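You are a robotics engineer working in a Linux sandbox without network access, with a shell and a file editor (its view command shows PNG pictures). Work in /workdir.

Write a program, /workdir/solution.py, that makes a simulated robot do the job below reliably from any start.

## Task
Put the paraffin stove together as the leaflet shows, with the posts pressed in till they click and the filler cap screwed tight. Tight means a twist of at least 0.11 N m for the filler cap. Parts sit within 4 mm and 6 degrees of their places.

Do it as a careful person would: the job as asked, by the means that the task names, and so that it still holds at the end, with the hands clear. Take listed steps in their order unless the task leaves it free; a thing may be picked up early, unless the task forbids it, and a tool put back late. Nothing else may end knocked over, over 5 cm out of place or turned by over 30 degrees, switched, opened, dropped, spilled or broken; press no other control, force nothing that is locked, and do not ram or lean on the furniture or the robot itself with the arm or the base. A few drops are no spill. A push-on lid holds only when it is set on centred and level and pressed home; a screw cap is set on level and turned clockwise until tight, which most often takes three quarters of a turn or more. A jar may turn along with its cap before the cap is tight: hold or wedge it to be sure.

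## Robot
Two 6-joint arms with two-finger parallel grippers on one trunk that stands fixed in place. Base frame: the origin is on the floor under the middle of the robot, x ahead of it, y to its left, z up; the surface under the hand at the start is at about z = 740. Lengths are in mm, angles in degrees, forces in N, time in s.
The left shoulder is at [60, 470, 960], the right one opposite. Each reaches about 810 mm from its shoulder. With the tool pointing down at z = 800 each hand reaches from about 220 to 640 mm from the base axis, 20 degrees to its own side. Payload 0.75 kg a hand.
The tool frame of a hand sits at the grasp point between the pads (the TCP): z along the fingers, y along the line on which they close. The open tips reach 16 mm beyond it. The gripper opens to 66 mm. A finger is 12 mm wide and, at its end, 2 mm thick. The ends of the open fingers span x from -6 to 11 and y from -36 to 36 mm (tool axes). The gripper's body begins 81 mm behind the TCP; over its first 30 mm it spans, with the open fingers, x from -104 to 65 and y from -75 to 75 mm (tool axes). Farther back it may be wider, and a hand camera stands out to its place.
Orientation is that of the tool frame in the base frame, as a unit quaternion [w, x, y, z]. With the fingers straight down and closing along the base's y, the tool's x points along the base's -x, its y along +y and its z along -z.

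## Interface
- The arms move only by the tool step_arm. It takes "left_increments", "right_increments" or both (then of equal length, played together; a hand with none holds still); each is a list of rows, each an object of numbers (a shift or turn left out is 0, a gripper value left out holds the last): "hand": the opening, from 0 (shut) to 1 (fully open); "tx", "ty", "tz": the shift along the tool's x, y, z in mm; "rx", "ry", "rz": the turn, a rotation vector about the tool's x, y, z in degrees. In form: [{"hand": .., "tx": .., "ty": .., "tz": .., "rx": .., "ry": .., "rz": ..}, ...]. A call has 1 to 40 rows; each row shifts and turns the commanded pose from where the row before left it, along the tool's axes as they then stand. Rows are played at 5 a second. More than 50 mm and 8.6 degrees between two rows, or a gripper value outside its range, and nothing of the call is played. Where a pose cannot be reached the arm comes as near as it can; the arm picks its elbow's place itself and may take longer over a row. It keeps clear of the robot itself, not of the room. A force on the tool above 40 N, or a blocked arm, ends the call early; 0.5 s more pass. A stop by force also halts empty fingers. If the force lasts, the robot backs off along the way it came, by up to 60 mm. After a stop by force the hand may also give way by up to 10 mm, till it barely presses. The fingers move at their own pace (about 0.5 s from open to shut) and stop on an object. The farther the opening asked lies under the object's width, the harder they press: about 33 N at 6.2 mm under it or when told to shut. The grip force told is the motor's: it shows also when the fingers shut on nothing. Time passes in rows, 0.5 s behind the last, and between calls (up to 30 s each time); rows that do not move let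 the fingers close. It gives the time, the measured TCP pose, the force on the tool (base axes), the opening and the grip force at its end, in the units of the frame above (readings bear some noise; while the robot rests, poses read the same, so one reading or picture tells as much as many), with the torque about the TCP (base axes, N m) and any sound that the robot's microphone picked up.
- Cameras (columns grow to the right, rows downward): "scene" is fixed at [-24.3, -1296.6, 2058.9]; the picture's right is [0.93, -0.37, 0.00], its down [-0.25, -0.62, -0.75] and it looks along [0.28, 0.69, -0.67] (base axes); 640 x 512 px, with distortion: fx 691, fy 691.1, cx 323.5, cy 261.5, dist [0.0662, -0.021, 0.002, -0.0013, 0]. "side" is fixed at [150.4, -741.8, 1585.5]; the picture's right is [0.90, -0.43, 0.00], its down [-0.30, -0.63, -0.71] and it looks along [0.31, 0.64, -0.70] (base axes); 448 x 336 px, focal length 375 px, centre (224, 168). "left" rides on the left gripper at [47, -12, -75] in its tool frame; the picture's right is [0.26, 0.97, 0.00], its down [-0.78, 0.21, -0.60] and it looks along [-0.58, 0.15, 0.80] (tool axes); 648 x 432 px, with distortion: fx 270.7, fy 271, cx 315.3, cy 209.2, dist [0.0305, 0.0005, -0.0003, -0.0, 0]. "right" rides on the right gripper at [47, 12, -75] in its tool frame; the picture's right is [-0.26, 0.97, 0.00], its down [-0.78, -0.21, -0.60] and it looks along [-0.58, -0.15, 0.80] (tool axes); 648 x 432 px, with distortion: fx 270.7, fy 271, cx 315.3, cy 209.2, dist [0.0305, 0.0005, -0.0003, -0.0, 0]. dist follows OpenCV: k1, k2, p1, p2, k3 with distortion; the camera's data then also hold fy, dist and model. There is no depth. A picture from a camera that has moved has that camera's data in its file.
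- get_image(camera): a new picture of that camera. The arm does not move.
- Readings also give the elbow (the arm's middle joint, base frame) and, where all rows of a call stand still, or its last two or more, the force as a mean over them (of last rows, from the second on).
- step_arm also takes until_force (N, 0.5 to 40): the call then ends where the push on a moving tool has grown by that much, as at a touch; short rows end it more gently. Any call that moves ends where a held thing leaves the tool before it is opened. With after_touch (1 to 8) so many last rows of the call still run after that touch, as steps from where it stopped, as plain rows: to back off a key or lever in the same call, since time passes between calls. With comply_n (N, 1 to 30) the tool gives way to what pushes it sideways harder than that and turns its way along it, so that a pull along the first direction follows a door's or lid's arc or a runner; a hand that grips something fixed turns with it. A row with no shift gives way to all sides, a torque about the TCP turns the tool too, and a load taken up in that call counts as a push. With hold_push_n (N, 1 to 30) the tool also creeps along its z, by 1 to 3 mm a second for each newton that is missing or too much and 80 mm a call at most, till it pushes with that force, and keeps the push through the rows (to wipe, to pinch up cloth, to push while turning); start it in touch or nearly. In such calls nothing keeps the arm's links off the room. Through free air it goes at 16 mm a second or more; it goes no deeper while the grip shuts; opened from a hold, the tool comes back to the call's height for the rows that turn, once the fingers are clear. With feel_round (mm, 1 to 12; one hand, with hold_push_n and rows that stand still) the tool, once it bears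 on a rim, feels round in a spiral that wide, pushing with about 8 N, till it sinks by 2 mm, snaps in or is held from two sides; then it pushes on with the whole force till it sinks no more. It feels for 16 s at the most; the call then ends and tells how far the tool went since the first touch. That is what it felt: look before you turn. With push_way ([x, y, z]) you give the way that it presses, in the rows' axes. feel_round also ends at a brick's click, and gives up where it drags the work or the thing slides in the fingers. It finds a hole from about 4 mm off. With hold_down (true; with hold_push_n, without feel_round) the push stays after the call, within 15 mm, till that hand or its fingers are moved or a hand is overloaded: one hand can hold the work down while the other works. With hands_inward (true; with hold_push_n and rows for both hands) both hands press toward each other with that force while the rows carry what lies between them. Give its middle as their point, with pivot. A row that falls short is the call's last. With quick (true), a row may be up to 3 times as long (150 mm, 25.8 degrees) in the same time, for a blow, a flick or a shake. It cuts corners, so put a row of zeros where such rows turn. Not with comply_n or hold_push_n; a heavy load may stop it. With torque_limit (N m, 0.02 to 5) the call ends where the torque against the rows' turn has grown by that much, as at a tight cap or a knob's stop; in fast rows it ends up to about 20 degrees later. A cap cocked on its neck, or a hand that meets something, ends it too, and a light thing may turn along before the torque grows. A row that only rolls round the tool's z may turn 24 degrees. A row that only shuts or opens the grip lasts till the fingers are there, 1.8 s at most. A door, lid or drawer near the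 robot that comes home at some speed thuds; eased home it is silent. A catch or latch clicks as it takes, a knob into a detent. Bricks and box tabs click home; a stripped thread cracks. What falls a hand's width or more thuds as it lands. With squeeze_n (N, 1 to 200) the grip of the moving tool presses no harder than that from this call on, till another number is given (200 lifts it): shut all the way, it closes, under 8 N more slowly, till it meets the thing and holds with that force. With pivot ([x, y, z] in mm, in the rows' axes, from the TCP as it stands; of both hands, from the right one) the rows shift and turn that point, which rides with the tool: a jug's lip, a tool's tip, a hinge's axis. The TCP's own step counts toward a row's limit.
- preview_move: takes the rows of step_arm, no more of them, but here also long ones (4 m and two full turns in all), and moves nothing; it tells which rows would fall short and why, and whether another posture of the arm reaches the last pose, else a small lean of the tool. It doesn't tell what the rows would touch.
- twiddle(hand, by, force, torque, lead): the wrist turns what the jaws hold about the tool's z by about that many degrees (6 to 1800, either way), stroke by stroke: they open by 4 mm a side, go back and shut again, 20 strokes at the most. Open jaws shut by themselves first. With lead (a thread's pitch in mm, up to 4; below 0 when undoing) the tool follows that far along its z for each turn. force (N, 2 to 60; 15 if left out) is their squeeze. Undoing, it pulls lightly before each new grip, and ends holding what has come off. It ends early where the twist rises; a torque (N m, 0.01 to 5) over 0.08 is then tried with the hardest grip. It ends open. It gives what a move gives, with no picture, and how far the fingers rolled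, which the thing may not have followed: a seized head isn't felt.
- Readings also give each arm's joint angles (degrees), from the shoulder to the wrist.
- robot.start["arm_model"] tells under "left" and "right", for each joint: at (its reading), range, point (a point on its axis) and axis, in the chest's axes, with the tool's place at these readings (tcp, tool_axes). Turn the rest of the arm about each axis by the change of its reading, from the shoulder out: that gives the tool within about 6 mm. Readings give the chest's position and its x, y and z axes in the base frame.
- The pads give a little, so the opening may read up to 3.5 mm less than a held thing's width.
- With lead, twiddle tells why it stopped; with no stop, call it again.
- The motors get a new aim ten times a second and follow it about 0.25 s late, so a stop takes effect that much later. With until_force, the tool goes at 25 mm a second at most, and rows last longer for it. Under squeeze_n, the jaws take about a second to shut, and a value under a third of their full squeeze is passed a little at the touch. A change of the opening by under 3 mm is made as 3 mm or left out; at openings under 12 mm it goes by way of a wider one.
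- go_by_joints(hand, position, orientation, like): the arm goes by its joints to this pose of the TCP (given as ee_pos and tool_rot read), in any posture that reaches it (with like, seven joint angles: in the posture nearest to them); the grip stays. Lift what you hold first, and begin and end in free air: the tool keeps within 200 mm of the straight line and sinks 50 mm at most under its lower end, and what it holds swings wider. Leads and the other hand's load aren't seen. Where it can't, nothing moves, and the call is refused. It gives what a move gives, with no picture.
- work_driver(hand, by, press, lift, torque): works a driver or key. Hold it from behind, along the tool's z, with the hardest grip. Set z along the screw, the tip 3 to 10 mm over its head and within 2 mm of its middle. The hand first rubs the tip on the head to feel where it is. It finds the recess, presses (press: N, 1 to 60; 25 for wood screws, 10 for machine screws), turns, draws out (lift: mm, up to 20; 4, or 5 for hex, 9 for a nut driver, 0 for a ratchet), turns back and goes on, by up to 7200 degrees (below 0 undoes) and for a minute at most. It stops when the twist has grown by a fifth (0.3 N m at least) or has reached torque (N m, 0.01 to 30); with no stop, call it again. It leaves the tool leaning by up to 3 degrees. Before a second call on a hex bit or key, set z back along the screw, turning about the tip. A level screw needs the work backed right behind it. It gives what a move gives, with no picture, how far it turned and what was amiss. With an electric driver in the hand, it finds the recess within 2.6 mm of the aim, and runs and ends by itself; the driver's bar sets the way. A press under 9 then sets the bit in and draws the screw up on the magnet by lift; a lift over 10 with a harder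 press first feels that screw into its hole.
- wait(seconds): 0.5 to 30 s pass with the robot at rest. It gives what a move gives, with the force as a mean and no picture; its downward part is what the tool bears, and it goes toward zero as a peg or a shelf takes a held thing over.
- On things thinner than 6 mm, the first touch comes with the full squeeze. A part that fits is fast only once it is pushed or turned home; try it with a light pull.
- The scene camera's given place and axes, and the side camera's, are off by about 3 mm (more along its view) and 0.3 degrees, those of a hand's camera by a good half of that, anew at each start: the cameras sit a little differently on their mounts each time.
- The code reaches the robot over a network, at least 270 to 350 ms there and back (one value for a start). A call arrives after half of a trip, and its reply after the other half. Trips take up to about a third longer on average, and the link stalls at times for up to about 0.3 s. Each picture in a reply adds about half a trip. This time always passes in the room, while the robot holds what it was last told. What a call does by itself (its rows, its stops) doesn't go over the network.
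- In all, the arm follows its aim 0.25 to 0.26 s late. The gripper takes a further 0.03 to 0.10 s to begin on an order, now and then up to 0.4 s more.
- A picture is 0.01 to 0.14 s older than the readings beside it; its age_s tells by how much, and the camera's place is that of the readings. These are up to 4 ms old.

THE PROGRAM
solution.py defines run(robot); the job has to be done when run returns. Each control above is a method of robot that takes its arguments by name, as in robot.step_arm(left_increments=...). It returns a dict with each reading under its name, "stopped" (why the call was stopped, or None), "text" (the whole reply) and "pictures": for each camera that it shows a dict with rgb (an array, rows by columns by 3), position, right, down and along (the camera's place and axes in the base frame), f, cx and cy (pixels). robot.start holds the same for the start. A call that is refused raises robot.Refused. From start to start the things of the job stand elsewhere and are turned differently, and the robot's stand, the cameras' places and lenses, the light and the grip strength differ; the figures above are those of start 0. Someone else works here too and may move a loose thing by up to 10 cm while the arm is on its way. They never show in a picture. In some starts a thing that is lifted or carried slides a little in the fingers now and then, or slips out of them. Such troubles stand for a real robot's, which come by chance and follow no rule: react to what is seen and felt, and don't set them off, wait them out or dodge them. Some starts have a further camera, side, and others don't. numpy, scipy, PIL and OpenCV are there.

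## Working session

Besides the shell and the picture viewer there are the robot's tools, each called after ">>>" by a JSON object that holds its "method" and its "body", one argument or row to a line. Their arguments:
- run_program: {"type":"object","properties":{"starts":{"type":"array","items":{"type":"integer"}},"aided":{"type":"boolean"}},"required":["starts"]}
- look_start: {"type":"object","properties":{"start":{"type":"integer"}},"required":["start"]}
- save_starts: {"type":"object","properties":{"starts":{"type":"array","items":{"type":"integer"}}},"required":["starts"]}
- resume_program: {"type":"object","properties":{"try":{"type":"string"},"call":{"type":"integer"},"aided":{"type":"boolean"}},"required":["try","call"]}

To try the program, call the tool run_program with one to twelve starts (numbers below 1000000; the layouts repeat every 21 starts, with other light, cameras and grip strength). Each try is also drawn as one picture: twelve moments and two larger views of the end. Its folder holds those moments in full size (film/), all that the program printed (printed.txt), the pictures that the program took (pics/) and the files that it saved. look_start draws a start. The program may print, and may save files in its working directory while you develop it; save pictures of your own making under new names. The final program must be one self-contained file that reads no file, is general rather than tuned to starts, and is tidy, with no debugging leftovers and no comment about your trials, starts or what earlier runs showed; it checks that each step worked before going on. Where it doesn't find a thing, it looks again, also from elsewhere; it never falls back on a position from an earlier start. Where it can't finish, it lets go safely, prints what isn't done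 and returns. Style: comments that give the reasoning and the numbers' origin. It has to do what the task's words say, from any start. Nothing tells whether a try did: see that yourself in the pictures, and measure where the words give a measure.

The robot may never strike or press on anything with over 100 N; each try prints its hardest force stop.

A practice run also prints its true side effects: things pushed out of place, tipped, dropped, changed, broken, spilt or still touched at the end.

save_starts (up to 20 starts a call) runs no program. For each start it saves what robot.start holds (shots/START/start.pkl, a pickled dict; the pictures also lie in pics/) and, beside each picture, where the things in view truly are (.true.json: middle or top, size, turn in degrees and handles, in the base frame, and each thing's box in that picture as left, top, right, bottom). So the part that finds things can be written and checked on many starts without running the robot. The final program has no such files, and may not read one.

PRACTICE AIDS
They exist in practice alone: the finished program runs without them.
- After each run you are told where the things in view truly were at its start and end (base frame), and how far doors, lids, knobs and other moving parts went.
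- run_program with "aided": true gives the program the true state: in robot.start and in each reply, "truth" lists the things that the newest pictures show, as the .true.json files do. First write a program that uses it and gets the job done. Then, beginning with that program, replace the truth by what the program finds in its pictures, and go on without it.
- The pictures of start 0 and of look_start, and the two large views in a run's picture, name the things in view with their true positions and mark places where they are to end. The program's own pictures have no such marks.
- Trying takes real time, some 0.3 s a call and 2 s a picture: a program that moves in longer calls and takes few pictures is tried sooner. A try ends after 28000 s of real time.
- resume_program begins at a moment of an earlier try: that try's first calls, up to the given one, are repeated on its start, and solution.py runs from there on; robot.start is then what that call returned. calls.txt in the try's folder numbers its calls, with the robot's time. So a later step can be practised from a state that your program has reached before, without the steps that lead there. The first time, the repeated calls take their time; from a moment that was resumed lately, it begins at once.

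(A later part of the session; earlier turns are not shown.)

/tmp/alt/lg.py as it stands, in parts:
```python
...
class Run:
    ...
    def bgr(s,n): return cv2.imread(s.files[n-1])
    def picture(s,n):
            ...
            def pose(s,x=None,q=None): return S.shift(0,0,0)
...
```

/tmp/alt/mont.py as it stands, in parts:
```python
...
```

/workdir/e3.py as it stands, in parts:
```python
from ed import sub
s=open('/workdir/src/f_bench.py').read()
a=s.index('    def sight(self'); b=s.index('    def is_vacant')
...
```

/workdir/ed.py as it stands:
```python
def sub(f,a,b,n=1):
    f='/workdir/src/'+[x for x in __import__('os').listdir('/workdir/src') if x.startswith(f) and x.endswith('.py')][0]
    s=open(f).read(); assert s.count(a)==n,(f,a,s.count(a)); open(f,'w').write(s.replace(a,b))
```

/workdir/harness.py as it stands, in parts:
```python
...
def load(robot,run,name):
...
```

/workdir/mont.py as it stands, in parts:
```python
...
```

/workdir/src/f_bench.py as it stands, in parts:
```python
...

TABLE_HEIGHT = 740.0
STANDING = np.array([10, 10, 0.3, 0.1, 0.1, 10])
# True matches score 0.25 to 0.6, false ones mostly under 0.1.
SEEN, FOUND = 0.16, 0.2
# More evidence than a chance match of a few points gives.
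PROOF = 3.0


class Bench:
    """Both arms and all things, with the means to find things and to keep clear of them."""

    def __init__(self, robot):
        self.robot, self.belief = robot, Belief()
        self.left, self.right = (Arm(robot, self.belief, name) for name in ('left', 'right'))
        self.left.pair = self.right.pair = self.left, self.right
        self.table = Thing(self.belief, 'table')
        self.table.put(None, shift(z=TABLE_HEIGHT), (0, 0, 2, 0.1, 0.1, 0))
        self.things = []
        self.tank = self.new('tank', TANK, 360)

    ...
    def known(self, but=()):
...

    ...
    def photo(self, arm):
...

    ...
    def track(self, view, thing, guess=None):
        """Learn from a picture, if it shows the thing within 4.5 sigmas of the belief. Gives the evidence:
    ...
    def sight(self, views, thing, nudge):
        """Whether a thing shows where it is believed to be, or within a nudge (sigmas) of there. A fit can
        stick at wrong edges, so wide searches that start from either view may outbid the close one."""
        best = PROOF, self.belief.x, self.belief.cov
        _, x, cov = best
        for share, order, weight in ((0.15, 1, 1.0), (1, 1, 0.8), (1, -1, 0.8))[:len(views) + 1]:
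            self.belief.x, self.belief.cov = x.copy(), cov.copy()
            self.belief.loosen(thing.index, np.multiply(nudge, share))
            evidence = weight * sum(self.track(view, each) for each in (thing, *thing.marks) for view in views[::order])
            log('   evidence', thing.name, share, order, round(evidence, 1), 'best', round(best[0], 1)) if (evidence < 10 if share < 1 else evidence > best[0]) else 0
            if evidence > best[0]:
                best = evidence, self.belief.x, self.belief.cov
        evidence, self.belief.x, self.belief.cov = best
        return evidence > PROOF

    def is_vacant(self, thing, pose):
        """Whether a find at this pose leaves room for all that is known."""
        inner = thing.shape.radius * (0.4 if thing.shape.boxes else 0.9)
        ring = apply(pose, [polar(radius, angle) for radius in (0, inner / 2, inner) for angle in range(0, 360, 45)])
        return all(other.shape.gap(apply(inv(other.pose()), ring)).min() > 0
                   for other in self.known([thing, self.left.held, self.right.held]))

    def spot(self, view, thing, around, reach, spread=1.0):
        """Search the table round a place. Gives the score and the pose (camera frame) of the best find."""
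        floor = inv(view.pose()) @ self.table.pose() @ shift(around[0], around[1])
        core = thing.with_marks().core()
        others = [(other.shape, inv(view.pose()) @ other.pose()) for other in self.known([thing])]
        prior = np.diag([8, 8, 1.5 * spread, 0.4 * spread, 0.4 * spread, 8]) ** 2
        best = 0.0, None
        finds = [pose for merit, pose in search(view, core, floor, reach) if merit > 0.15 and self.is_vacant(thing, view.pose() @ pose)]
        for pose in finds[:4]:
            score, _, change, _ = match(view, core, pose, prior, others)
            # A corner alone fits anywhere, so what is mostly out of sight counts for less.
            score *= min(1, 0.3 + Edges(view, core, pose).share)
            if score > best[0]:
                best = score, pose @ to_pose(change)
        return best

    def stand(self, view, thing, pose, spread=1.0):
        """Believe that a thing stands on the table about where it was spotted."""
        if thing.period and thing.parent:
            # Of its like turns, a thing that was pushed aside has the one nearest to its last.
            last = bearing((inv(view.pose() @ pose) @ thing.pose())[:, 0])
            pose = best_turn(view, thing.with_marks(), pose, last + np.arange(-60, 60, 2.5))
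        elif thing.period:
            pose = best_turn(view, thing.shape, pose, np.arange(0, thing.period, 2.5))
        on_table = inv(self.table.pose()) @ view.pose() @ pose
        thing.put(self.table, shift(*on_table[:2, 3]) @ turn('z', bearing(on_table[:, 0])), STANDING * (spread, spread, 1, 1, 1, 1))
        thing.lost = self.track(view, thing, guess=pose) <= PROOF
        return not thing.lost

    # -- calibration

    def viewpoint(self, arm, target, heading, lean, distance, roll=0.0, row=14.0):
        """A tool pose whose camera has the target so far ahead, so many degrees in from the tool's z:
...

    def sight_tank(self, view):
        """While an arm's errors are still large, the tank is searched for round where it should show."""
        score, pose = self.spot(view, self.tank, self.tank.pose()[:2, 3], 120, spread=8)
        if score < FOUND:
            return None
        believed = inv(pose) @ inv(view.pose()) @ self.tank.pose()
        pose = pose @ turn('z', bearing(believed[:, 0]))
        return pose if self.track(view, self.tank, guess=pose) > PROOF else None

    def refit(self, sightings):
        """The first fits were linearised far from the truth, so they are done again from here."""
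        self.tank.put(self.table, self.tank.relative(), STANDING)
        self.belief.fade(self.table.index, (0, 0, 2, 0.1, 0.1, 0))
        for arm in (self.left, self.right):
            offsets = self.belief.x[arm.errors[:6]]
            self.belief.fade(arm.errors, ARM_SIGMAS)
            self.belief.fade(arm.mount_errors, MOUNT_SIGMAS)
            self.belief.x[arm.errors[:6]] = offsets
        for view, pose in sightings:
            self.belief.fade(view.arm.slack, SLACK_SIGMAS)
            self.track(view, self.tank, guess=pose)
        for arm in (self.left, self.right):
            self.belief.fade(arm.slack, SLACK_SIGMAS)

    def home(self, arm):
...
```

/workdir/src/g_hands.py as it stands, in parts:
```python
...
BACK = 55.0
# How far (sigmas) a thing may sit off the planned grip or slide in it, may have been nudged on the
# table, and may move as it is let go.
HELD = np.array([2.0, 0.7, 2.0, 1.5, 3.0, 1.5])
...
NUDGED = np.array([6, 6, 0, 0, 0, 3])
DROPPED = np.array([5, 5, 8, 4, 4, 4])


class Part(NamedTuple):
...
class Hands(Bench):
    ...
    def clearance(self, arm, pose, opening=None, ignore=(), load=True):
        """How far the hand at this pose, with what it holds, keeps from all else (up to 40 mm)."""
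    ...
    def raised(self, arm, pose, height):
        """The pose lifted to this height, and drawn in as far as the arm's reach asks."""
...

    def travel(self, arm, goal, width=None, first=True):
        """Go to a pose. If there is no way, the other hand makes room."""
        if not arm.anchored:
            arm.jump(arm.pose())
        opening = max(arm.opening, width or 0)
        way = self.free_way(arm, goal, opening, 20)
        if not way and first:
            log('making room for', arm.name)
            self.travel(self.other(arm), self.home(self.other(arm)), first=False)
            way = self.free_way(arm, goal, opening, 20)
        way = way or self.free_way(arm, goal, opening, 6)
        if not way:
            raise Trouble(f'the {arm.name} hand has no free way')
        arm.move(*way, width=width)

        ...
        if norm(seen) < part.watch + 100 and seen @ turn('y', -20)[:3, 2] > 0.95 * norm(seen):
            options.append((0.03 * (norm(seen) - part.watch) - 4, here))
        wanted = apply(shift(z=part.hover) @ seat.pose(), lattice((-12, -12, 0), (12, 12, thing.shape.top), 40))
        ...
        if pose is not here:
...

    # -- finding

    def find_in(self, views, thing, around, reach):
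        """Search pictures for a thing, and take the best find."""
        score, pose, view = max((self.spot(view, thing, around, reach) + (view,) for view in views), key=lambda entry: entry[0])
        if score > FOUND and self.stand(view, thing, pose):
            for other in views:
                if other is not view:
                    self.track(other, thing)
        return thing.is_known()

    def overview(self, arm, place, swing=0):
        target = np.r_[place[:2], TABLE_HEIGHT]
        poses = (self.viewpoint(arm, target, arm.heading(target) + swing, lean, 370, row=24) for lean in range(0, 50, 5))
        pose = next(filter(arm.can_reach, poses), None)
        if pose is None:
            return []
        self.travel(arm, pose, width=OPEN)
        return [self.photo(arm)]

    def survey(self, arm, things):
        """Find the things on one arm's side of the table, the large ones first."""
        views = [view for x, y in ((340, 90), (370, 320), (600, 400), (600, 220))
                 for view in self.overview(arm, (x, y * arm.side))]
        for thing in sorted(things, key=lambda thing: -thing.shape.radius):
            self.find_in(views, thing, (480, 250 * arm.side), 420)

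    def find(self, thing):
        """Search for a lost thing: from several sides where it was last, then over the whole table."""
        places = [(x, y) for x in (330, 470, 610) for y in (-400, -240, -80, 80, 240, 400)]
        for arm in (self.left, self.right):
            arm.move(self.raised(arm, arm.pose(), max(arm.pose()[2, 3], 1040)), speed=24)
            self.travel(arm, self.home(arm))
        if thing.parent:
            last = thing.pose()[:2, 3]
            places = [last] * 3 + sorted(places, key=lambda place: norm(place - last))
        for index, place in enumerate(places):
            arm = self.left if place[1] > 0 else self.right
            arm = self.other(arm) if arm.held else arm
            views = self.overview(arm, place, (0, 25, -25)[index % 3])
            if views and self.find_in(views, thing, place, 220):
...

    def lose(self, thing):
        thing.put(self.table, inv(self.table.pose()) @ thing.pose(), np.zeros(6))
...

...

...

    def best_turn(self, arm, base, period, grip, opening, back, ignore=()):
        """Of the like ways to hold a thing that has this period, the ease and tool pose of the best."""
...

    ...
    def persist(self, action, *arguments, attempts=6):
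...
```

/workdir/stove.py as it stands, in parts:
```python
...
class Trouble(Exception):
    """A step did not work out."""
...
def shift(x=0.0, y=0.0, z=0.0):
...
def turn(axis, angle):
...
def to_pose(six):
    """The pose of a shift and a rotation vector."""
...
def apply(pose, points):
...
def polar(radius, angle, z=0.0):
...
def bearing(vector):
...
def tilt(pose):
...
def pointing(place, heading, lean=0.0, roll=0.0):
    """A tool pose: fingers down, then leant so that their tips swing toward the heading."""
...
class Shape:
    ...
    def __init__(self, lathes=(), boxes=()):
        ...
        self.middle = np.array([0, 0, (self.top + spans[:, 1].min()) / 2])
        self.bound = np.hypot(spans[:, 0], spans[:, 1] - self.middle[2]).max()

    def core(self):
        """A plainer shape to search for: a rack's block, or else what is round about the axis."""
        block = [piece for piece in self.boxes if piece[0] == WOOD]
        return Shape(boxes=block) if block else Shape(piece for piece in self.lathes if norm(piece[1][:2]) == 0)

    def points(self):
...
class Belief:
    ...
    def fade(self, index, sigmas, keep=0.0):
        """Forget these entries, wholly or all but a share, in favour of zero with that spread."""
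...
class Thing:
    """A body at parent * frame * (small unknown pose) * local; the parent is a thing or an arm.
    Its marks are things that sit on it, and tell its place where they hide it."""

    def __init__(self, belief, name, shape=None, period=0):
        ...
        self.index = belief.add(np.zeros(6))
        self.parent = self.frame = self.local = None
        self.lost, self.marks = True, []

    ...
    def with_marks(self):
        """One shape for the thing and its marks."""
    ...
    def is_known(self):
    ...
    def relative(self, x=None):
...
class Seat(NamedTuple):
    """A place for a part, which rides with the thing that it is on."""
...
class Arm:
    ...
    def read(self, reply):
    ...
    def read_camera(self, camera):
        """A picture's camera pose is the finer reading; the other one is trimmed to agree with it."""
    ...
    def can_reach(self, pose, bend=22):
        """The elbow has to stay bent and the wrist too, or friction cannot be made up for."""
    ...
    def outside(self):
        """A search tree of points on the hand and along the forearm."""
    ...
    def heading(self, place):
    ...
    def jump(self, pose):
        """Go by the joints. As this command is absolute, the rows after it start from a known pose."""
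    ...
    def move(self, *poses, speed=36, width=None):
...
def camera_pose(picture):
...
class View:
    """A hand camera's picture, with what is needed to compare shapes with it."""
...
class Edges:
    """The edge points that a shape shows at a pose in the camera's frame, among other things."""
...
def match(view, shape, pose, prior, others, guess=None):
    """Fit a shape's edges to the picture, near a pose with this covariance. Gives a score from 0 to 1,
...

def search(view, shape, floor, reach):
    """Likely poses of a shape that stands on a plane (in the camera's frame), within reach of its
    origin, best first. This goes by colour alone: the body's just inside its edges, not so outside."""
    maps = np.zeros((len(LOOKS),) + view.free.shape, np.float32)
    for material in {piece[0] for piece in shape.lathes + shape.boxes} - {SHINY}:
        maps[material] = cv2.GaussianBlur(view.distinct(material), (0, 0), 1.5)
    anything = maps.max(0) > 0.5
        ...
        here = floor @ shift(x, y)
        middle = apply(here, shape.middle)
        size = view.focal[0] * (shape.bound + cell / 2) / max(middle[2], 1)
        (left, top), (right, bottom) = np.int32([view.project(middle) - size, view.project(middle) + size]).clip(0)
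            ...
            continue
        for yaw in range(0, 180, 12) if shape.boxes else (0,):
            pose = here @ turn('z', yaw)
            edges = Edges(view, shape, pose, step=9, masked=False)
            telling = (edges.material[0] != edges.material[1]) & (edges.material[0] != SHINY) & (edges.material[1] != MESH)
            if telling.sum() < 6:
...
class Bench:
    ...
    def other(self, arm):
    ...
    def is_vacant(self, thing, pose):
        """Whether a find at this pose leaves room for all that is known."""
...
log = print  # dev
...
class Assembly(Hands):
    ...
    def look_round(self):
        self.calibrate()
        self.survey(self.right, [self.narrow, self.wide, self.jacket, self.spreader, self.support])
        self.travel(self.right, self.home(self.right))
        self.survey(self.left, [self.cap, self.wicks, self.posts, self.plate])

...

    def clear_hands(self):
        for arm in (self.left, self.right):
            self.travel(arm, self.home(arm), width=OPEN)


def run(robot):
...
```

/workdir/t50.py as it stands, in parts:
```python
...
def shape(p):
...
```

```bash
cd /workdir; python3 - <<'E'
from lg import *
R=Run('040_start5'); print(len(R.pc),[(i+1,e[1]['camera'][0]) for i,e in enumerate(R.pc)][16:46])
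for f in R.fits:
    if f['n']>18 and f['n']<50: 
        T=f['cam']@f['pose']@S.to_pose(f['change']); print(f['n'],f['name'],round(f['score'],2),f['count'],T[:3,3],round(S.bearing(T[:,0])),f['guess'] is not None)
cv2.imwrite('v/a.png',np.vstack([np.hstack([R.bgr(n) for n in r]) for r in ((21,22,23),(24,25,26))]))
E
```

```text
120 [(17, 'r'), (18, 'r'), (19, 'l'), (20, 'r'), (21, 'l'), (22, 'l'), (23, 'l'), (24, 'l'), (25, 'l'), (26, 'l'), (27, 'l'), (28, 'l'), (29, 'l'), (30, 'l'), (31, 'l'), (32, 'l'), (33, 'l'), (34, 'l'), (35, 'l'), (36, 'l'), (37, 'l'), (38, 'l'), (39, 'l'), (40, 'l'), (41, 'l'), (42, 'l'), (43, 'l'), (44, 'l'), (45, 'l'), (46, 'l')]
19 tank 0.01 44 [491.11  27.81 736.31] 3 False
20 tank 0.0 0 [490.97  27.59 736.3 ] 3 False
19 heat jacket 0.02 74 [492.25  27.36 828.26] -7 False
20 heat jacket 0.0 70 [493.64  27.49 828.58] -7 False
19 post 0.0 0 [589.68  33.28 792.92] 63 False
20 post 0.0 0 [589.68  33.28 792.92] 63 False
19 post 0.12 18 [437.72 109.49 791.9 ] 63 False
20 post 0.0 0 [437.61 109.7  791.82] 63 False
19 post 0.0 0 [447.16 -60.02 792.98] -168 False
20 post 0.0 0 [447.16 -60.02 792.98] -168 False
19 drip plate 0.01 194 [492.23  26.46 914.86] 3 False
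20 drip plate 0.0 87 [493.14  27.22 915.33] 3 False
19 tank 0.01 44 [491.33  27.83 736.31] 3 False
20 tank 0.0 0 [490.97  27.59 736.3 ] 3 False
19 heat jacket 0.01 69 [491.83  27.78 828.37] -7 False
20 heat jacket 0.01 60 [494.21  26.5  828.53] -7 False
19 post 0.0 0 [589.68  33.28 792.92] 63 False
20 post 0.0 0 [589.68  33.28 792.92] 63 False
19 post 0.11 18 [437.79 109.43 791.83] 63 False
20 post 0.0 0 [437.61 109.7  791.82] 63 False
19 post 0.0 0 [447.16 -60.02 792.98] -168 False
20 post 0.0 0 [447.16 -60.02 792.98] -168 False
19 drip plate 0.02 202 [490.85  26.42 914.86] 4 False
20 drip plate 0.02 79 [492.68  24.13 914.8 ] 4 False
20 tank 0.0 0 [490.97  27.59 736.3 ] 3 False
19 tank 0.01 44 [491.33  27.83 736.31] 3 False
20 heat jacket 0.01 60 [494.21  26.5  828.53] -7 False
19 heat jacket 0.01 69 [491.83  27.78 828.37] -7 False
20 post 0.0 0 [589.68  33.28 792.92] 63 False
19 post 0.0 0 [589.68  33.28 792.92] 63 False
20 post 0.0 0 [437.61 109.7  791.82] 63 False
19 post 0.11 18 [437.79 109.43 791.83] 63 False
20 post 0.0 0 [447.16 -60.02 792.98] -168 False
19 post 0.0 0 [447.16 -60.02 792.98] -168 False
20 drip plate 0.02 79 [492.68  24.13 914.8 ] 4 False
19 drip plate 0.02 202 [490.85  26.42 914.86] 4 False
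```

View /workdir/v/a.png

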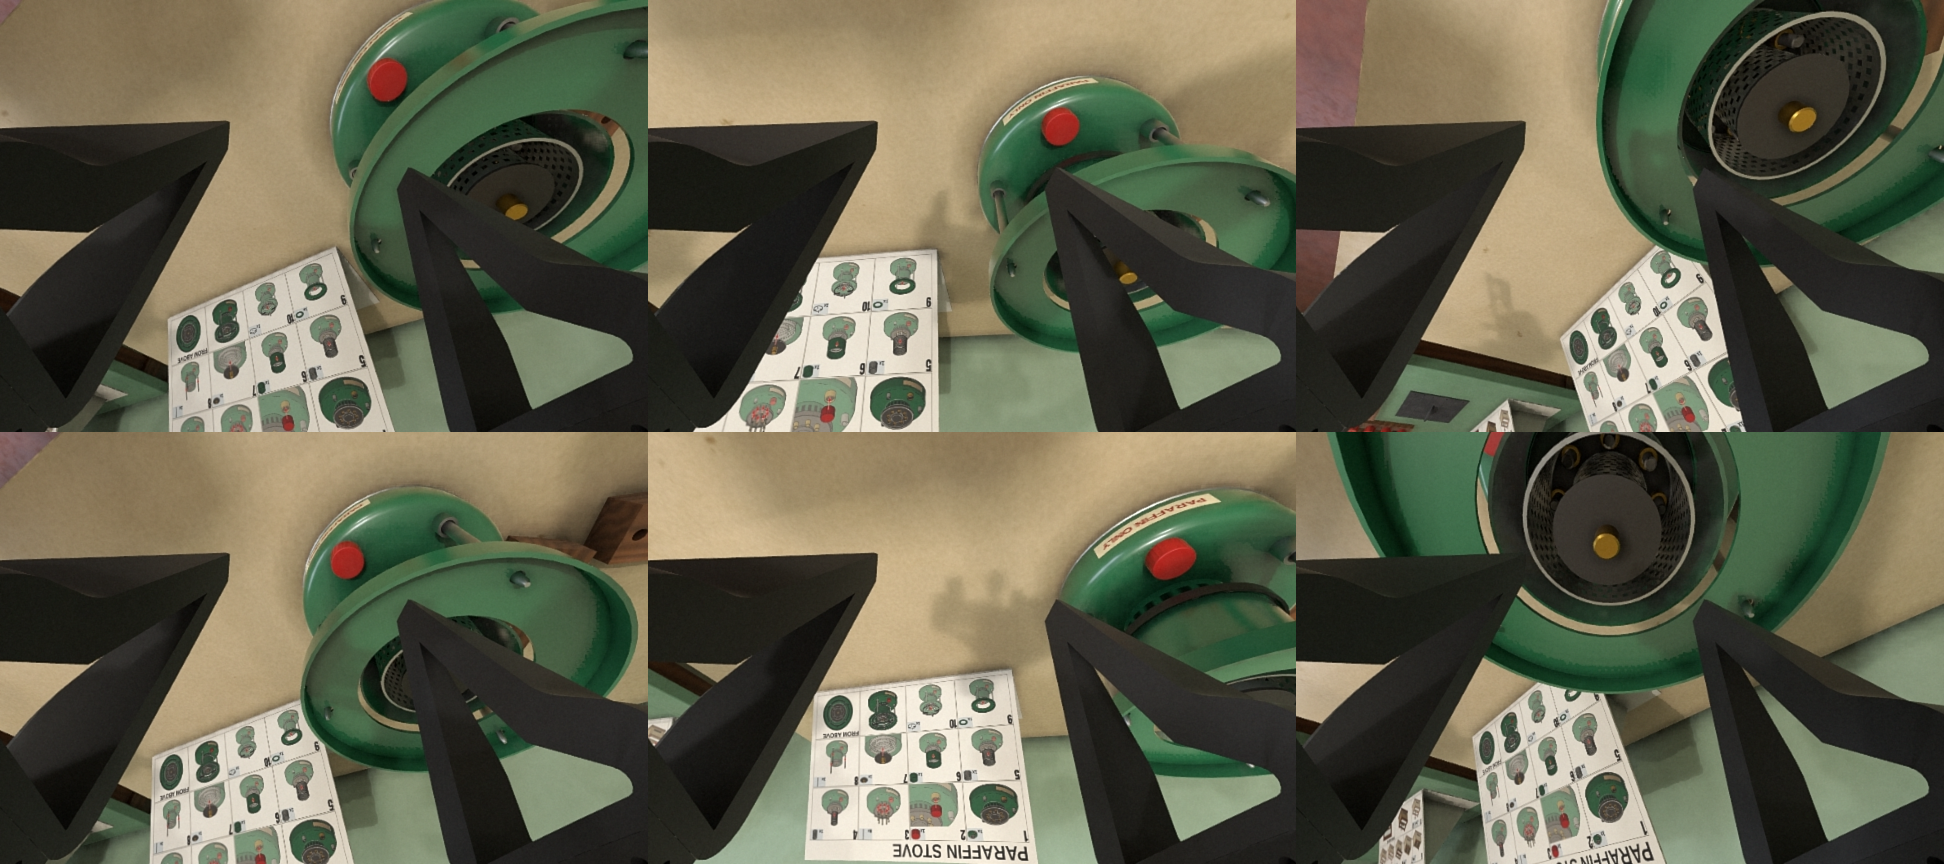

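```bash
cd /workdir; cat > off.py <<'E'
# offline: a bench from a pickle, views from a run's pictures
from lg import *
import harness
def bench(run,name):
    class Rb: fits=[]
    return harness.load(Rb,run,name)
def view(B,R,n):
    e=R.pc[n-1]; arm=B.left if e[1]['camera']=='left' else B.right
    i=[k for k,x in enumerate(R.log) if x is e][0]
    for a in (B.left,B.right):
        r=next(x[2] for x in R.log[i::-1] if a.name+'_ee_pos' in x[2]); x,c=B.belief.x.copy(),B.belief.cov.copy(); a.read(r)
    p=R.picture(n); arm.read_camera(S.camera_pose(p)); v=S.View(p,arm,B.other(arm)); v.n=n; return v
def draw(v,shape,pose,col=(255,0,255),im=None):
    im=np.ascontiguousarray(v.image[...,::-1].clip(0,255).astype(np.uint8)) if im is None else im
    for u in S.Edges(v,shape,pose).pixels: cv2.circle(im,(int(u[0]*16),int(u[1]*16)),10,col,-1,cv2.LINE_AA,4)
    return im
E
cat > t53.py <<'E'
from off import *
B=bench('040_start5','end'); R=Run('040_start5'); ims=[]
print(B.tank.pose()[:3,3],[m.name for m in B.tank.marks],B.tank.lost,B.right.held and B.right.held.name)
for n in (21,22,24):
    v=view(B,R,n); core=B.tank.with_marks().core(); floor=S.inv(v.pose())@B.table.pose()@S.shift(490,28)
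    F=S.search(v,core,floor,220); im=None
    for m,p in F[:4]:
        s,c,ch,_=S.match(v,core,p,np.diag([8,8,1.5,.4,.4,8])**2,[])
        print(n,round(m,2),(v.pose()@p)[:3,3],B.is_vacant(B.tank,v.pose()@p),round(s,2),c,(v.pose()@p@S.to_pose(ch))[:3,3],S.Edges(v,core,p).share)
    T=S.inv(v.pose())@B.table.pose()@S.shift(593,94)
    ims.append(draw(v,core,T,(0,255,255),draw(v,core,F[0][1])))
cv2.imwrite('v/a.png',np.hstack(ims))
E
python3 t53.py
```

```text
[490.97  27.59 736.3 ] ['heat jacket', 'post', 'post', 'post', 'drip plate'] True pot support
21 0.26 [542.5  178.5  736.84] False 0.36 287 [539.29 175.13 738.02] 0.6511627906976745
21 0.1 [724.5  115.5  736.44] True 0.03 191 [721.5  114.51 736.37] 0.2101851851851852
21 0.08 [675.5  143.5  736.55] False 0.05 199 [671.67 143.37 737.27] 0.21144604630843164
21 0.07 [661.5  143.5  736.58] False 0.04 204 [670.86 143.35 737.45] 0.25709372312983664
22 0.26 [542.5  178.5  736.84] False 0.35 303 [538.82 174.67 737.75] 0.5193236714975845
22 0.1 [717.5  192.5  736.49] False 0.05 207 [716.31 191.35 736.12] 0.3073194377120698
22 0.08 [507.5  178.5  736.92] False 0.02 283 [503.84 178.87 737.14] 0.6071570576540756
22 0.05 [374.5  255.5  737.23] True 0.02 194 [381.06 260.56 737.33] 0.40452560539896787
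24 0.25 [542.5  178.5  736.84] False 0.35 342 [539.69 176.19 738.3 ] 0.7014274385408406
24 0.07 [521.5  157.5  736.88] False 0.35 342 [539.44 176.15 738.31] 0.7691702713330711
24 0.06 [724.5  122.5  736.44] True 0.02 269 [724.5  118.78 736.61] 0.41766109785202865
24 0.05 [675.5  -59.5  736.46] True 0.01 614 [677.31 -58.06 736.6 ] 1.0
```

View /workdir/v/a.png

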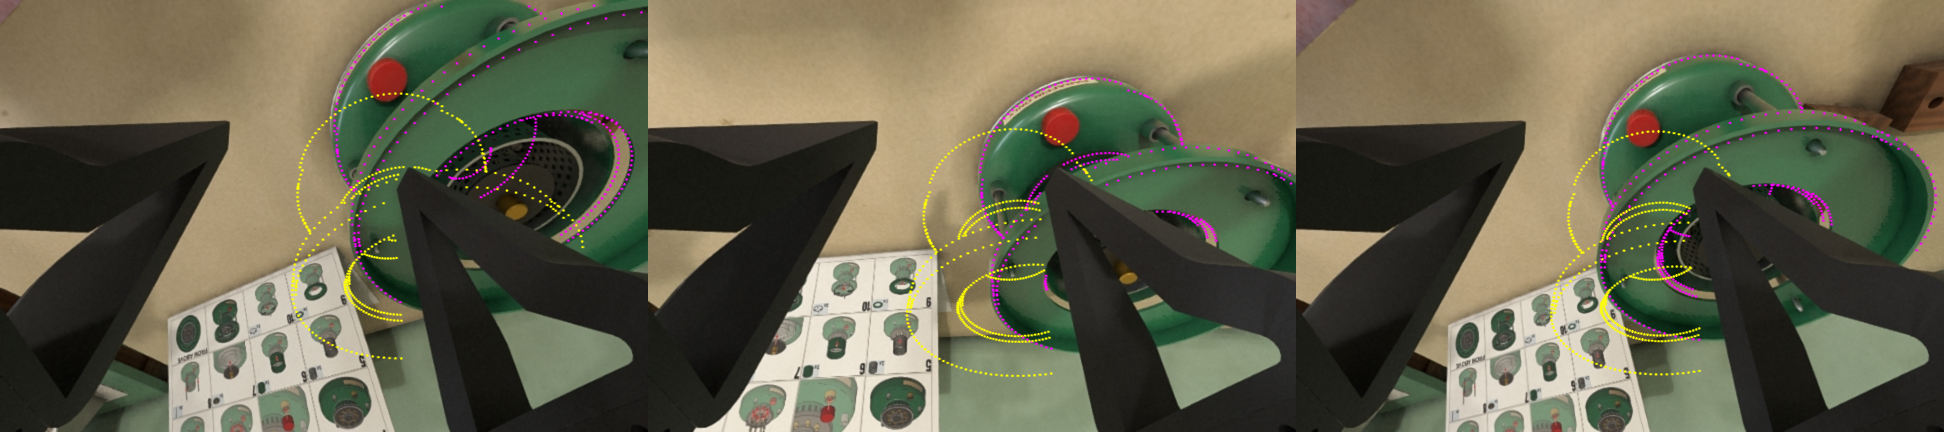

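```bash
cd /workdir; grep -B6 -A8 "left the tool" runs/037_start3/printed.txt | cut -c1-250; echo ======; grep -B8 -A10 "left the tool" runs/037_start4/printed.txt | cut -c1-250; python3 - <<'E'
from lg import *
for r,cs in (('037_start3',range(388,393)),('037_start4',list(range(95,101))+list(range(146,150)))):
    R=Run(r)
    for c in cs:
        n,kw,rep=R.log[c]; h='left' if 'left_increments' in kw or kw.get('hand')=='left' else 'right'
        print(r,c,n,h,len(kw.get(h+'_increments',[])),rep.get('t'),rep.get(h+'_ee_pos'),rep.get(h+'_opening'),rep.get(h+'_grasp_force'),rep.get('heard'),rep.get('stopped'))
E
```

```text
plan heat jacket right -3.5 41.0 [42. 54. 51.  1. 33. -2.] [42. 56. 46.  1. 39. -3.]
miss [ 1.21 -1.01  2.6 ] [-0.25 -0.18 -0.11  0.69  0.13 -0.61] [ 0.09  0.12 -0.11  0.05]
miss [ 0.51 -2.85 -1.38] [-0.28 -0.2   0.27 -0.    0.17 -0.01] [ 0.06  0.16 -0.12  0.07]
miss [ 0.72 -1.76 -0.27] [-0.37 -0.18  0.14  0.23  0.32 -0.46] [ 0.03  0.19 -0.14  0.06]
grasp [-0.12  3.16 -0.47] opening 1.7 [0.65, 0.46]
making room for right
  [391] !! step_arm stopped in row 6 (right hand): the held thing left the tool; the commanded pose is now the measured one ['stopped in row 6 (right hand): the held thing left the tool; the commanded pose is now the measured one']
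Trying again, as stopped in row 6 (right hand): the held thing left the tool; the commanded pose is now the measured one.
making room for left
plan heat jacket right -inf 20.0 [ 34.  86.   0. -11.  76.  32.] [ 48.  65.  22. -14.  77.  44.]
plan heat jacket left -inf 20.0 [-44.  86.   1.  16.  80. -42.] [-49.  60.  33.  -2.  68.  14.]
Trying again, as there is no way to handle the heat jacket.
plan heat jacket right -inf 20.0 [ 34.  86.   0. -11.  76.  32.] [ 48.  65.  22. -14.  77.  44.]
plan heat jacket left -inf 20.0 [-44.  86.   1.  16.  80. -42.] [-49.  60.  33.  -2.  68.  14.]
Trying again, as there is no way to handle the heat jacket.
plan heat jacket right -inf 20.0 [ 34.  86.   0. -11.  76.  32.] [ 48.  65.  22. -14.  77.  44.]
======
14 0.02 -0.02 32.4 [ 0.06  1.44 22.56] [-2.   1.7 18. ]
15 0.06 0.02 32.0 [-0.43  1.66 22.26] [-2.   1.7 18. ]
16 0.05 0.01 32.2 [-0.3   2.35 22.24] [-2.   1.7 18. ]
17 0.02 -0.02 32.0 [ 0.04  1.05 22.55] [-2.   1.7 18. ]
18 0.28 0.24 32.6 [-0.24  1.34 22.76] [-2.   1.7 18. ]
19 0.19 0.15 29.7 [-5.81  0.29 23.  ] [-2.   1.7 18. ]
20 0.18 0.14 27.5 [-7.02  0.25 22.29] [-2.   1.7 18. ]
21 0.13 0.09 21.2 [-9.03  0.04 23.23] [-2.   1.7 18. ]
  [99] !! step_arm stopped in row 12 (left hand): the held thing left the tool; the commanded pose is now the measured one ['stopped in row 12 (left hand): the held thing left the tool; the commanded pose is now the measured one']
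Trying again, as stopped in row 12 (left hand): the held thing left the tool; the commanded pose is now the measured one.
   press [0. 0. 0.] 139.9 [-3.5 -1.8  6. ] []
   press [ 1.27  0.27 -0.18] 139.6 [-1.9 -1.3  9.8] []
   press [ 1.31  0.26 -0.24] 139.8 [-0.4  2.5 10.5] []
hold tank [ 31.  61.  58.  46.  35. -66.] 14.11489182864068 [ 3.1  1.8 17.4]
Trying again, as the tank is not where it should be.
   press [0. 0. 0.] 139.6 [-4.4 -2.6  4.8] []
   press [1.44 1.1  0.02] 139.2 [-0.2 -1.3  4.6] []
   press [ 1.6   1.14 -0.28] 139.0 [-0.3 -0.9 12.8] []
   press [ 1.58  1.11 -0.23] 139.3 [ 1.   2.5 12.5] []
   press [ 1.39  1.   -0.21] 139.4 [ 3.7  4.  13.8] []
--
10 0.31 -0.02 32.6 [ 3.2   0.35 23.71] [ 4.7  4.9 18.5]
11 0.31 -0.02 28.1 [-6.65 -0.47 22.18] [ 4.7  4.9 18.5]
12 0.36 0.03 32.6 [ 2.79  0.16 23.61] [ 4.7  4.9 18.5]
13 0.29 -0.04 25.6 [-6.24 -2.17 26.79] [ 4.7  4.9 18.5]
14 0.24 -0.09 29.3 [-2.84 -0.1  24.63] [ 4.7  4.9 18.5]
15 0.24 -0.09 28.1 [-3.96 -0.26 25.24] [ 4.7  4.9 18.5]
16 0.27 -0.06 25.9 [-4.49 -1.04 25.66] [ 4.7  4.9 18.5]
17 0.15 -0.18 19.1 [-8.07 -0.81 20.88] [ 4.7  4.9 18.5]
  [149] !! step_arm stopped in row 12 (left hand): the held thing left the tool; the commanded pose is now the measured one ['stopped in row 12 (left hand): the held thing left the tool; the commanded pose is now the measured one']
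TROUBLE stopped in row 12 (left hand): the held thing left the tool; the commanded pose is now the measured one
== saved end at call 149 t=411.3
real 476s cpu 23s calls 150
037_start3 388 step_arm right 1 805.0 [558.6, -19.5, 919.6] 1.7 32.9 None None
037_start3 389 step_arm right 9 807.7 [557.0, -17.3, 964.7] 1.7 33.1 None None
037_start3 390 step_arm left 15 811.7 [328.0, 346.4, 1034.6] 66.1 0.1 None None
037_start3 391 step_arm right 6 814.1 [560.2, -21.6, 1015.8] 0.0 25.8 None stopped in row 6 (right hand): the held thing left the tool; the commanded pose is now the measured one
037_start3 392 wait right 0 816.0 [560.2, -21.6, 1015.7] 0.0 25.7 None None
037_start4 95 step_arm left 12 259.0 [400.1, 15.2, 817.3] 32.6 11.9 None None
037_start4 96 step_arm left 12 263.8 [394.6, 13.9, 817.5] 29.7 11.5 None None
037_start4 97 step_arm left 12 268.2 [393.4, 13.8, 816.8] 27.5 10.7 None None
037_start4 98 step_arm left 12 272.5 [391.4, 13.5, 817.7] 21.2 9.6 None None
037_start4 99 step_arm left 12 277.6 [391.7, 12.6, 819.4] 0.0 15.8 None stopped in row 12 (left hand): the held thing left the tool; the commanded pose is now the measured one
037_start4 100 wait right 0 279.5 [569.5, -82.8, 819.2] 0.0 15.2 None None
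037_start4 146 step_arm left 12 396.5 [407.4, 4.7, 819.7] 28.1 11.0 None None
037_start4 147 step_arm left 12 401.1 [406.9, 3.9, 820.1] 25.9 11.5 None None
037_start4 148 step_arm left 12 406.2 [403.3, 4.0, 815.3] 19.1 11.1 None None
037_start4 149 step_arm left 12 411.3 [401.6, 3.6, 813.5] 0.0 0.2 None stopped in row 12 (left hand): the held thing left the tool; the commanded pose is now the measured one
```

```bash
cd /workdir; cp -r src src_043; python3 - <<'E'
from ed import sub
# ---- belief
sub('c','''    Its marks are things that sit on it, and tell its place where they hide it."""''',
'''    Its marks are things that sit on it, and tell its place where they hide it. Its origin is the seat
    that it was taken from."""''')
sub('c','''        self.parent = self.frame = self.local = None
        self.lost, self.marks = True, []''','''        self.parent = self.frame = self.local = self.origin = None
        self.lost, self.clicked, self.marks = True, False, []''')
# ---- search for lying things
sub('e','''def search(view, shape, floor, reach):
    """Likely poses of a shape that stands on a plane (in the camera's frame), within reach of its
    origin, best first. This goes by colour alone: the body's just inside its edges, not so outside."""
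    maps = np.zeros((len(LOOKS),) + view.free.shape, np.float32)
    for material in {piece[0] for piece in shape.lathes + shape.boxes} - {SHINY}:
''','''def search(view, shape, floor, reach, rest):
    """Likely places, best first, of a shape that rests so on a plane (in the camera's frame), within
    reach of its origin. This goes by colour alone: the body's just inside its edges, not so outside."""
    maps = np.zeros((len(LOOKS),) + view.free.shape, np.float32)
    # Bright steel takes on any colour, so it is only used for rods, which have little else.
    materials = {piece[0] for piece in shape.lathes + shape.boxes} - (set() if shape.is_rod else {SHINY})
    for material in materials:
''')
sub('e','''        middle = apply(here, shape.middle)
''','''        middle = apply(here @ rest, shape.middle)
''')
sub('e','''        for yaw in range(0, 180, 12) if shape.boxes else (0,):
            pose = here @ turn('z', yaw)
''','''        for yaw in range(0, 360, 6) if tilt(rest) else range(0, 180, 12) if shape.boxes else (0,):
            pose = here @ turn('z', yaw) @ rest
''')
sub('e','''(edges.material[0] != SHINY) & (edges.material[1] != MESH)''','''np.isin(edges.material[0], list(materials)) & (edges.material[1] != MESH)''')
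sub('a','''        self.bound = np.hypot(spans[:, 0], spans[:, 1] - self.middle[2]).max()
''','''        self.bound = np.hypot(spans[:, 0], spans[:, 1] - self.middle[2]).max()
        self.is_rod = self.top > 10 * self.radius

    def lying(self):
        """Its pose when it has fallen over, about the place under its middle."""
        return shift(-self.top / 2, 0, self.radius) @ turn('y', 90)
''')
# ---- bench
sub('f','''class Bench:
''','''UPRIGHT = np.eye(4)


class Guess(NamedTuple):
    """Where a lost thing may be, and how far (sigmas) from there."""
    seat: Seat
    nudge: np.ndarray
    rest: np.ndarray = UPRIGHT


class Bench:
''')
sub('f','''PROOF = 3.0


UPRIGHT''','''PROOF = 3.0
UPRIGHT''')
sub('f','''        """Whether a thing shows where it is believed to be, or within a nudge (sigmas) of there. A fit can
        stick at wrong edges, so wide searches that start from either view may outbid the close one."""''',
'''        """The evidence, if it is proof, that a thing is within a nudge (sigmas) of where it is believed to
        be. A fit can stick at wrong edges, so wide searches from either view may outbid the close one."""''')
sub('f','''        return evidence > PROOF

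    def is_vacant(self, thing, pose):
        """Whether a find at this pose leaves room for all that is known."""
        inner = thing.shape.radius * (0.4 if thing.shape.boxes else 0.9)
        ring = apply(pose, [polar(radius, angle) for radius in (0, inner / 2, inner) for angle in range(0, 360, 45)])
        return all(other.shape.gap(apply(inv(other.pose()), ring)).min() > 0
                   for other in self.known([thing, self.left.held, self.right.held]))

    def spot(self, view, thing, around, reach, spread=1.0):
        """Search the table round a place. Gives the score and the pose (camera frame) of the best find."""
''','''        return evidence if evidence > PROOF else 0

    def weigh(self, views, thing, guesses, enough):
        """Believe the guess that the pictures bear out best, if they give enough evidence for it."""
        x, cov, before = self.belief.x, self.belief.cov, dict(vars(thing))
        best = enough, x, cov, before
        for seat, nudge, rest in guesses:
            self.belief.x, self.belief.cov = x.copy(), cov.copy()
            thing.put(*seat, np.multiply(nudge, 0.1), rest)
            evidence = self.sight(views, thing, nudge)
            log('  guess', thing.name, seat.pose()[:3, 3], tilt(rest).round(), round(evidence, 1), thing.pose()[:3, 3], tilt(thing.pose()).round()) if evidence else 0
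            # One rod is easily taken for its neighbour.
            if evidence > best[0] and (not thing.shape.is_rod or self.is_vacant(thing, thing.pose(), 0.9)):
                best = evidence, self.belief.x, self.belief.cov, dict(vars(thing))
        evidence, self.belief.x, self.belief.cov, state = best
        vars(thing).update(state)
        return evidence > enough

    def is_vacant(self, thing, pose, level=0.1):
        """Whether a find at this pose keeps clear, at that share of its height, of all that is known.
        Nothing can be mistaken for the tank."""
        inner = thing.shape.radius * (0.4 if thing.shape.boxes else 0.9)
        ring = apply(pose, [polar(radius, angle, level * thing.shape.top) for radius in (0, inner / 2, inner) for angle in range(0, 360, 45)])
        return thing is self.tank or all(other.shape.gap(apply(inv(other.pose()), ring)).min() > 0
                                         for other in self.known([thing, self.left.held, self.right.held]))

    def spot(self, view, thing, around, reach, rest=UPRIGHT, spread=1.0):
        """Search the table round a place. Gives the pose (camera frame) of the best find, or None."""
''')
sub('f','''        prior = np.diag([8, 8, 1.5 * spread, 0.4 * spread, 0.4 * spread, 8]) ** 2
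        best = 0.0, None
        finds = [pose for merit, pose in search(view, core, floor, reach) if merit > 0.15 and self.is_vacant(thing, view.pose() @ pose)]
''','''        into = np.kron(np.eye(2), rest[:3, :3])
        prior = into.T @ np.diag([8, 8, 1.5 * spread, 0.4 * spread, 0.4 * spread, 8]) ** 2 @ into
        best = FOUND, None
        finds = [place @ rest for merit, place in search(view, core, floor, reach, rest)
                 if merit > 0.15 and self.is_vacant(thing, view.pose() @ place @ rest)]
''')
sub('f','''                best = score, pose @ to_pose(change)
        return best

    def stand(self, view, thing, pose, spread=1.0):
        """Believe that a thing stands on the table about where it was spotted."""
        if thing.period and thing.parent:
            # Of its like turns, a thing that was pushed aside has the one nearest to its last.
            last = bearing((inv(view.pose() @ pose) @ thing.pose())[:, 0])
            pose = best_turn(view, thing.with_marks(), pose, last + np.arange(-60, 60, 2.5))
        elif thing.period:
            pose = best_turn(view, thing.shape, pose, np.arange(0, thing.period, 2.5))
        on_table = inv(self.table.pose()) @ view.pose() @ pose
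        thing.put(self.table, shift(*on_table[:2, 3]) @ turn('z', bearing(on_table[:, 0])), STANDING * (spread, spread, 1, 1, 1, 1))
        thing.lost = self.track(view, thing, guess=pose) <= PROOF
        return not thing.lost
''','''                best = score, pose @ to_pose(change)
        return best[1]

    def turned(self, view, thing, pose):
        """Find how a spotted thing is turned. Of its like turns, one that was pushed aside has the
        nearest to its last."""
        if not thing.period:
            return pose
        last = bearing((inv(view.pose() @ pose) @ thing.pose())[:, 0]) if thing.parent else 0
        span = min(thing.period, 180) if thing.parent else thing.period
        return best_turn(view, thing.with_marks(), pose, last + np.arange(-span / 2, span / 2, 2.5))

    def on_table(self, pose, height=0.0):
        """The level seat, so high over the table, that lies under a pose."""
        pose = inv(self.table.pose()) @ pose
        return Seat(self.table, shift(*pose[:2, 3], height) @ turn('z', bearing(pose[:, 0])))
''')
sub('f','''        score, pose = self.spot(view, self.tank, self.tank.pose()[:2, 3], 120, spread=8)
        if score < FOUND:
            return None
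        believed = inv(pose) @ inv(view.pose()) @ self.tank.pose()
        pose = pose @ turn('z', bearing(believed[:, 0]))
        return pose if self.track(view, self.tank, guess=pose) > PROOF else None
''','''        pose = self.spot(view, self.tank, self.tank.pose()[:2, 3], 120, spread=8)
        if pose is None:
            return []
        believed = inv(pose) @ inv(view.pose()) @ self.tank.pose()
        pose = pose @ turn('z', bearing(believed[:, 0]))
        return [(view, pose)] if self.track(view, self.tank, guess=pose) > PROOF else []

    def first_sighting(self, arm):
        """Look for the tank from high up, as the arm's errors are not known yet."""
        self.tank.parent, self.tank.lost = None, True
        for place in ((480, 0), (480, 200 * arm.side), (330, 100 * arm.side), (620, 100 * arm.side)):
            arm.move(self.viewpoint(arm, np.r_[place, TABLE_HEIGHT + 90], arm.heading(place), 20, 320, row=20))
            view = self.photo(arm)
            pose = self.spot(view, self.tank, place, 350, spread=8)
            if pose is not None:
                pose = self.turned(view, self.tank, pose)
                self.tank.put(*self.on_table(view.pose() @ pose), STANDING * (6, 6, 1, 1, 1, 1))
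                if self.track(view, self.tank, guess=pose) > PROOF:
                    return view, inv(view.pose()) @ self.tank.pose()
                self.tank.parent, self.tank.lost = None, True
        raise Trouble('the tank was not found')
''')
s=open('src/f_bench.py').read(); i=s.index('    def refit')
s=s[:i]+'''    def forget_errors(self, keep_offsets):
        self.belief.fade(self.table.index, TABLE_SIGMAS)
        for arm in (self.left, self.right):
            offsets = self.belief.x[arm.errors[:6]]
            self.belief.fade(arm.errors, ARM_SIGMAS)
            self.belief.fade(arm.mount_errors, MOUNT_SIGMAS)
            self.belief.x[arm.errors[:6]] = offsets * keep_offsets

    def refit(self, sightings):
        """The first fits were linearised far from the truth, so they are done again from here. Gives the
        arms of those that agree."""
        self.tank.put(self.table, self.tank.relative(), STANDING)
        self.forget_errors(keep_offsets=True)
        agreed = []
        for view, pose in sightings:
            self.belief.fade(view.arm.slack, SLACK_SIGMAS)
            agreed += [view.arm] if self.track(view, self.tank, guess=pose) > PROOF else []
        for arm in (self.left, self.right):
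            self.belief.fade(arm.slack, SLACK_SIGMAS)
        return agreed

    def home(self, arm):
        place = (330, 340 * arm.side, 1040)
        return pointing(place, arm.heading(place), 15)

    def view_tank(self, arm, swing, lean, roll, distance):
        target = apply(self.tank.pose(), (0, 0, DECK))
        poses = (self.viewpoint(arm, target, arm.heading(target) + swing, lean + more, distance, roll, 18) for more in range(0, 25, 4))
        pose = next(filter(arm.can_reach, poses), None)
        if pose is None:
            return []
        arm.move(pose)
        return self.sight_tank(self.photo(arm))

    def calibrate(self):
        """Learn each arm's errors from views of the tank in many postures, high ones first."""
        self.forget_errors(keep_offsets=False)
        for arm in sorted((self.left, self.right), key=lambda arm: abs(arm.reading[1, 3])):
            arm.jump(self.home(arm))
        sightings = [self.first_sighting(self.left)]
        for arm in (self.left, self.right):
            for posture in ((5, 25, 0, 310), (20, 12, 40, 280), (-20, 12, -40, 280), (-22, 42, 30, 240),
                            (22, 42, -30, 240), (0, 48, 0, 210), (0, 25, 0, 210)):
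                sightings += self.view_tank(arm, *posture)
            arm.move(self.home(arm))
        agreed = self.refit(sightings)
        # All this is void if the tank has not stood still.
        closing = self.view_tank(self.left, 0, 30, 0, 280)
        self.left.move(self.home(self.left))
        log('calibration', len(sightings), agreed.count(self.left), agreed.count(self.right), len(closing))
        if not closing or min(agreed.count(self.left), agreed.count(self.right)) < 5:
            raise Trouble('the views of the tank do not agree')
'''
s=s.replace("(0, 0, 2, 0.1, 0.1, 0))\n        self.things","TABLE_SIGMAS)\n        self.things").replace("TABLE_HEIGHT = 740.0\n","TABLE_HEIGHT = 740.0\nTABLE_SIGMAS = np.array([0, 0, 2, 0.1, 0.1, 0])\n")
open('src/f_bench.py','w').write(s)

# ---- hands
s=open('src/g_hands.py').read()
i,j=s.index('    # -- finding'),s.index('    def lose(')
s=s[:i]+'''    # -- finding

    def spots(self, views, thing, around, reach, rest=UPRIGHT):
        """Guesses from searching the table in these pictures."""
        guesses = []
        for view in views:
            pose = self.spot(view, thing, around, reach, rest)
            if pose is not None:
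                seat = self.on_table(view.pose() @ self.turned(view, thing, pose) @ inv(rest))
                guesses.append(Guess(seat, STANDING, rest))
        return guesses

    def overview(self, arm, place, swing=0, height=0):
        target = np.r_[place[:2], TABLE_HEIGHT + height]
        poses = (self.viewpoint(arm, target, arm.heading(target) + swing, lean, 370, row=24) for lean in range(0, 50, 5))
        pose = next((pose for pose in poses if arm.can_reach(pose) and self.clearance(arm, pose, OPEN, [self.other(arm)]) > 20), None)
        if pose is None:
            return []
        self.travel(arm, pose, width=OPEN)
        return [self.photo(arm)]

    def survey(self, arm, things):
        """Find the things on one arm's side of the table, the large ones first."""
        views = [view for x, y in ((340, 90), (370, 320), (600, 400), (600, 220))
                 for view in self.overview(arm, (x, y * arm.side))]
        for thing in sorted(things, key=lambda thing: -thing.shape.radius):
            self.weigh(views, thing, self.spots(views, thing, (480, 250 * arm.side), 420), 2 * PROOF)

    def clear_hands(self):
        """Lift the hands straight up, and take them aside."""
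        for arm in (self.left, self.right):
            if not arm.anchored:
                arm.jump(arm.pose())
            if arm.pose()[2, 3] < 1000:
                arm.move(self.raised(arm, arm.pose(), 1010), speed=24)
        for arm in (self.left, self.right):
            self.travel(arm, arm.level(self.home(arm)) if arm.held else self.home(arm), width=None if arm.held else OPEN)

    def find(self, thing, seat=None):
        """Search for a lost thing from several sides: where it was last, then over the whole table. A part
        may have fallen back, into its seat, straight down on anything, or over."""
        self.clear_hands()
        places = [(x, y) for x in (360, 580) for y in (-380, -190, 0, 190, 380)]
        guesses = [Guess(known, DROPPED) for known in (thing.origin, seat) if known and known.parent.is_known()]
        if thing.parent:
            last = thing.pose()
            places = [last[:2, 3]] + sorted(places, key=lambda place: norm(place - last[:2, 3]))
            guesses += [Guess(self.on_table(last, height), FALLEN) for height in np.arange(0, last[2, 3] - TABLE_HEIGHT + 5, 18)]
        for place in places:
            arm = self.left if place[1] > 0 else self.right
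            arm = self.other(arm) if arm.held else arm
            # As long as the stove is lost, the hand keeps above it.
            views = [view for swing in (25, 0, -25) for view in self.overview(arm, place, swing, 90 * self.tank.lost)]
            guesses += self.spots(views, thing, place, 220)
            if thing.origin and thing.shape.top > thing.shape.radius:
                guesses += self.spots(views, thing, place, 220, thing.shape.lying())
            if views and self.weigh(views, thing, guesses, 4 * PROOF):
                return
            guesses = []
        raise Trouble(f'the {thing.name} was not found')

'''+s[j:]
open('src/g_hands.py','w').write(s)
sub('g','''# How far (sigmas) a thing may sit off the planned grip or slide in it, may have been nudged on the
# table, and may move as it is let go.''','''# How far (sigmas) a thing may sit off the planned grip or slide in it, may have been nudged on the
# table, and may move as it is let go or as it falls.''')
sub('g','''DROPPED = np.array([5, 5, 8, 4, 4, 4])
''','''DROPPED = np.array([5, 5, 8, 4, 4, 4])
FALLEN = np.array([10, 10, 8, 8, 8, 6])
''')
sub('g','''            self.travel(arm, arm.level(self.home(arm)) if arm.held else self.home(arm), width=None if arm.held else OPEN)
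''','''            self.go_home(arm)
''')
sub('g','''    def travel(self, arm, goal, width=None, first=True):''','''    def go_home(self, arm, first=True):
        """A hand that holds something keeps it level."""
        home = self.home(arm)
        if arm.held:
            swing = arm.heading(home[:3, 3]) - arm.heading(arm.pose()[:3, 3])
            home[:3, :3] = (turn('z', swing) @ arm.pose())[:3, :3]
        self.travel(arm, home, None if arm.held else OPEN, first)

    def travel(self, arm, goal, width=None, first=True):''')
sub('g','''            self.travel(self.other(arm), self.home(self.other(arm)), first=False)
''','''            self.go_home(self.other(arm), first=False)
''')
sub('h','''
    def clear_hands(self):
        for arm in (self.left, self.right):
            self.travel(arm, self.home(arm), width=OPEN)
''','')
sub('h','''        self.calibrate()
''','''        self.persist(self.calibrate, attempts=3)
''')
sub('h','''        self.travel(self.right, self.home(self.right))
''','''        self.go_home(self.right)
''')
E
sed -n '/def best_turn(self/,$p' src/g_hands.py | head -20
```

```text
    def best_turn(self, arm, base, period, grip, opening, back, ignore=()):
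        """Of the like ways to hold a thing that has this period, the ease and tool pose of the best."""
        poses = [base @ turn('z', angle) @ grip for angle in np.arange(0, 360, period or 10)]
        return max(((self.ease(arm, [pose, shift(z=40) @ pose, pose @ shift(z=-back)], opening, ignore), pose) for pose in poses),
                   key=lambda entry: entry[0])

    def plan(self, arm, thing, part, seat):
        """The arm and grip that suit both ends best, with the tool's poses for taking and setting down."""
        for arm in (arm, self.other(arm)):
            options, ignore, rise = [], [thing, self.table, self.other(arm)], shift(z=max(part.stop, 0))
            for grip in part.grips:
                first, take = self.best_turn(arm, thing.pose(), thing.period, grip, part.opening, BACK, ignore)
                second, put = self.best_turn(arm, rise @ seat.pose(), thing.period, grip, part.release, 0, ignore)
                options.append((min(first, second) + 0.2 * (first + second), take, inv(rise) @ put))
            merit, take, put = max(options, key=lambda option: option[0])
            log('plan', thing.name, arm.name, round(merit, 1), 180 - tilt(take).round(), arm.solve(take).round(), arm.solve(put).round())
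            if merit > -10:
                return arm, take, put
        raise Trouble(f'there is no way to handle the {thing.name}')
```

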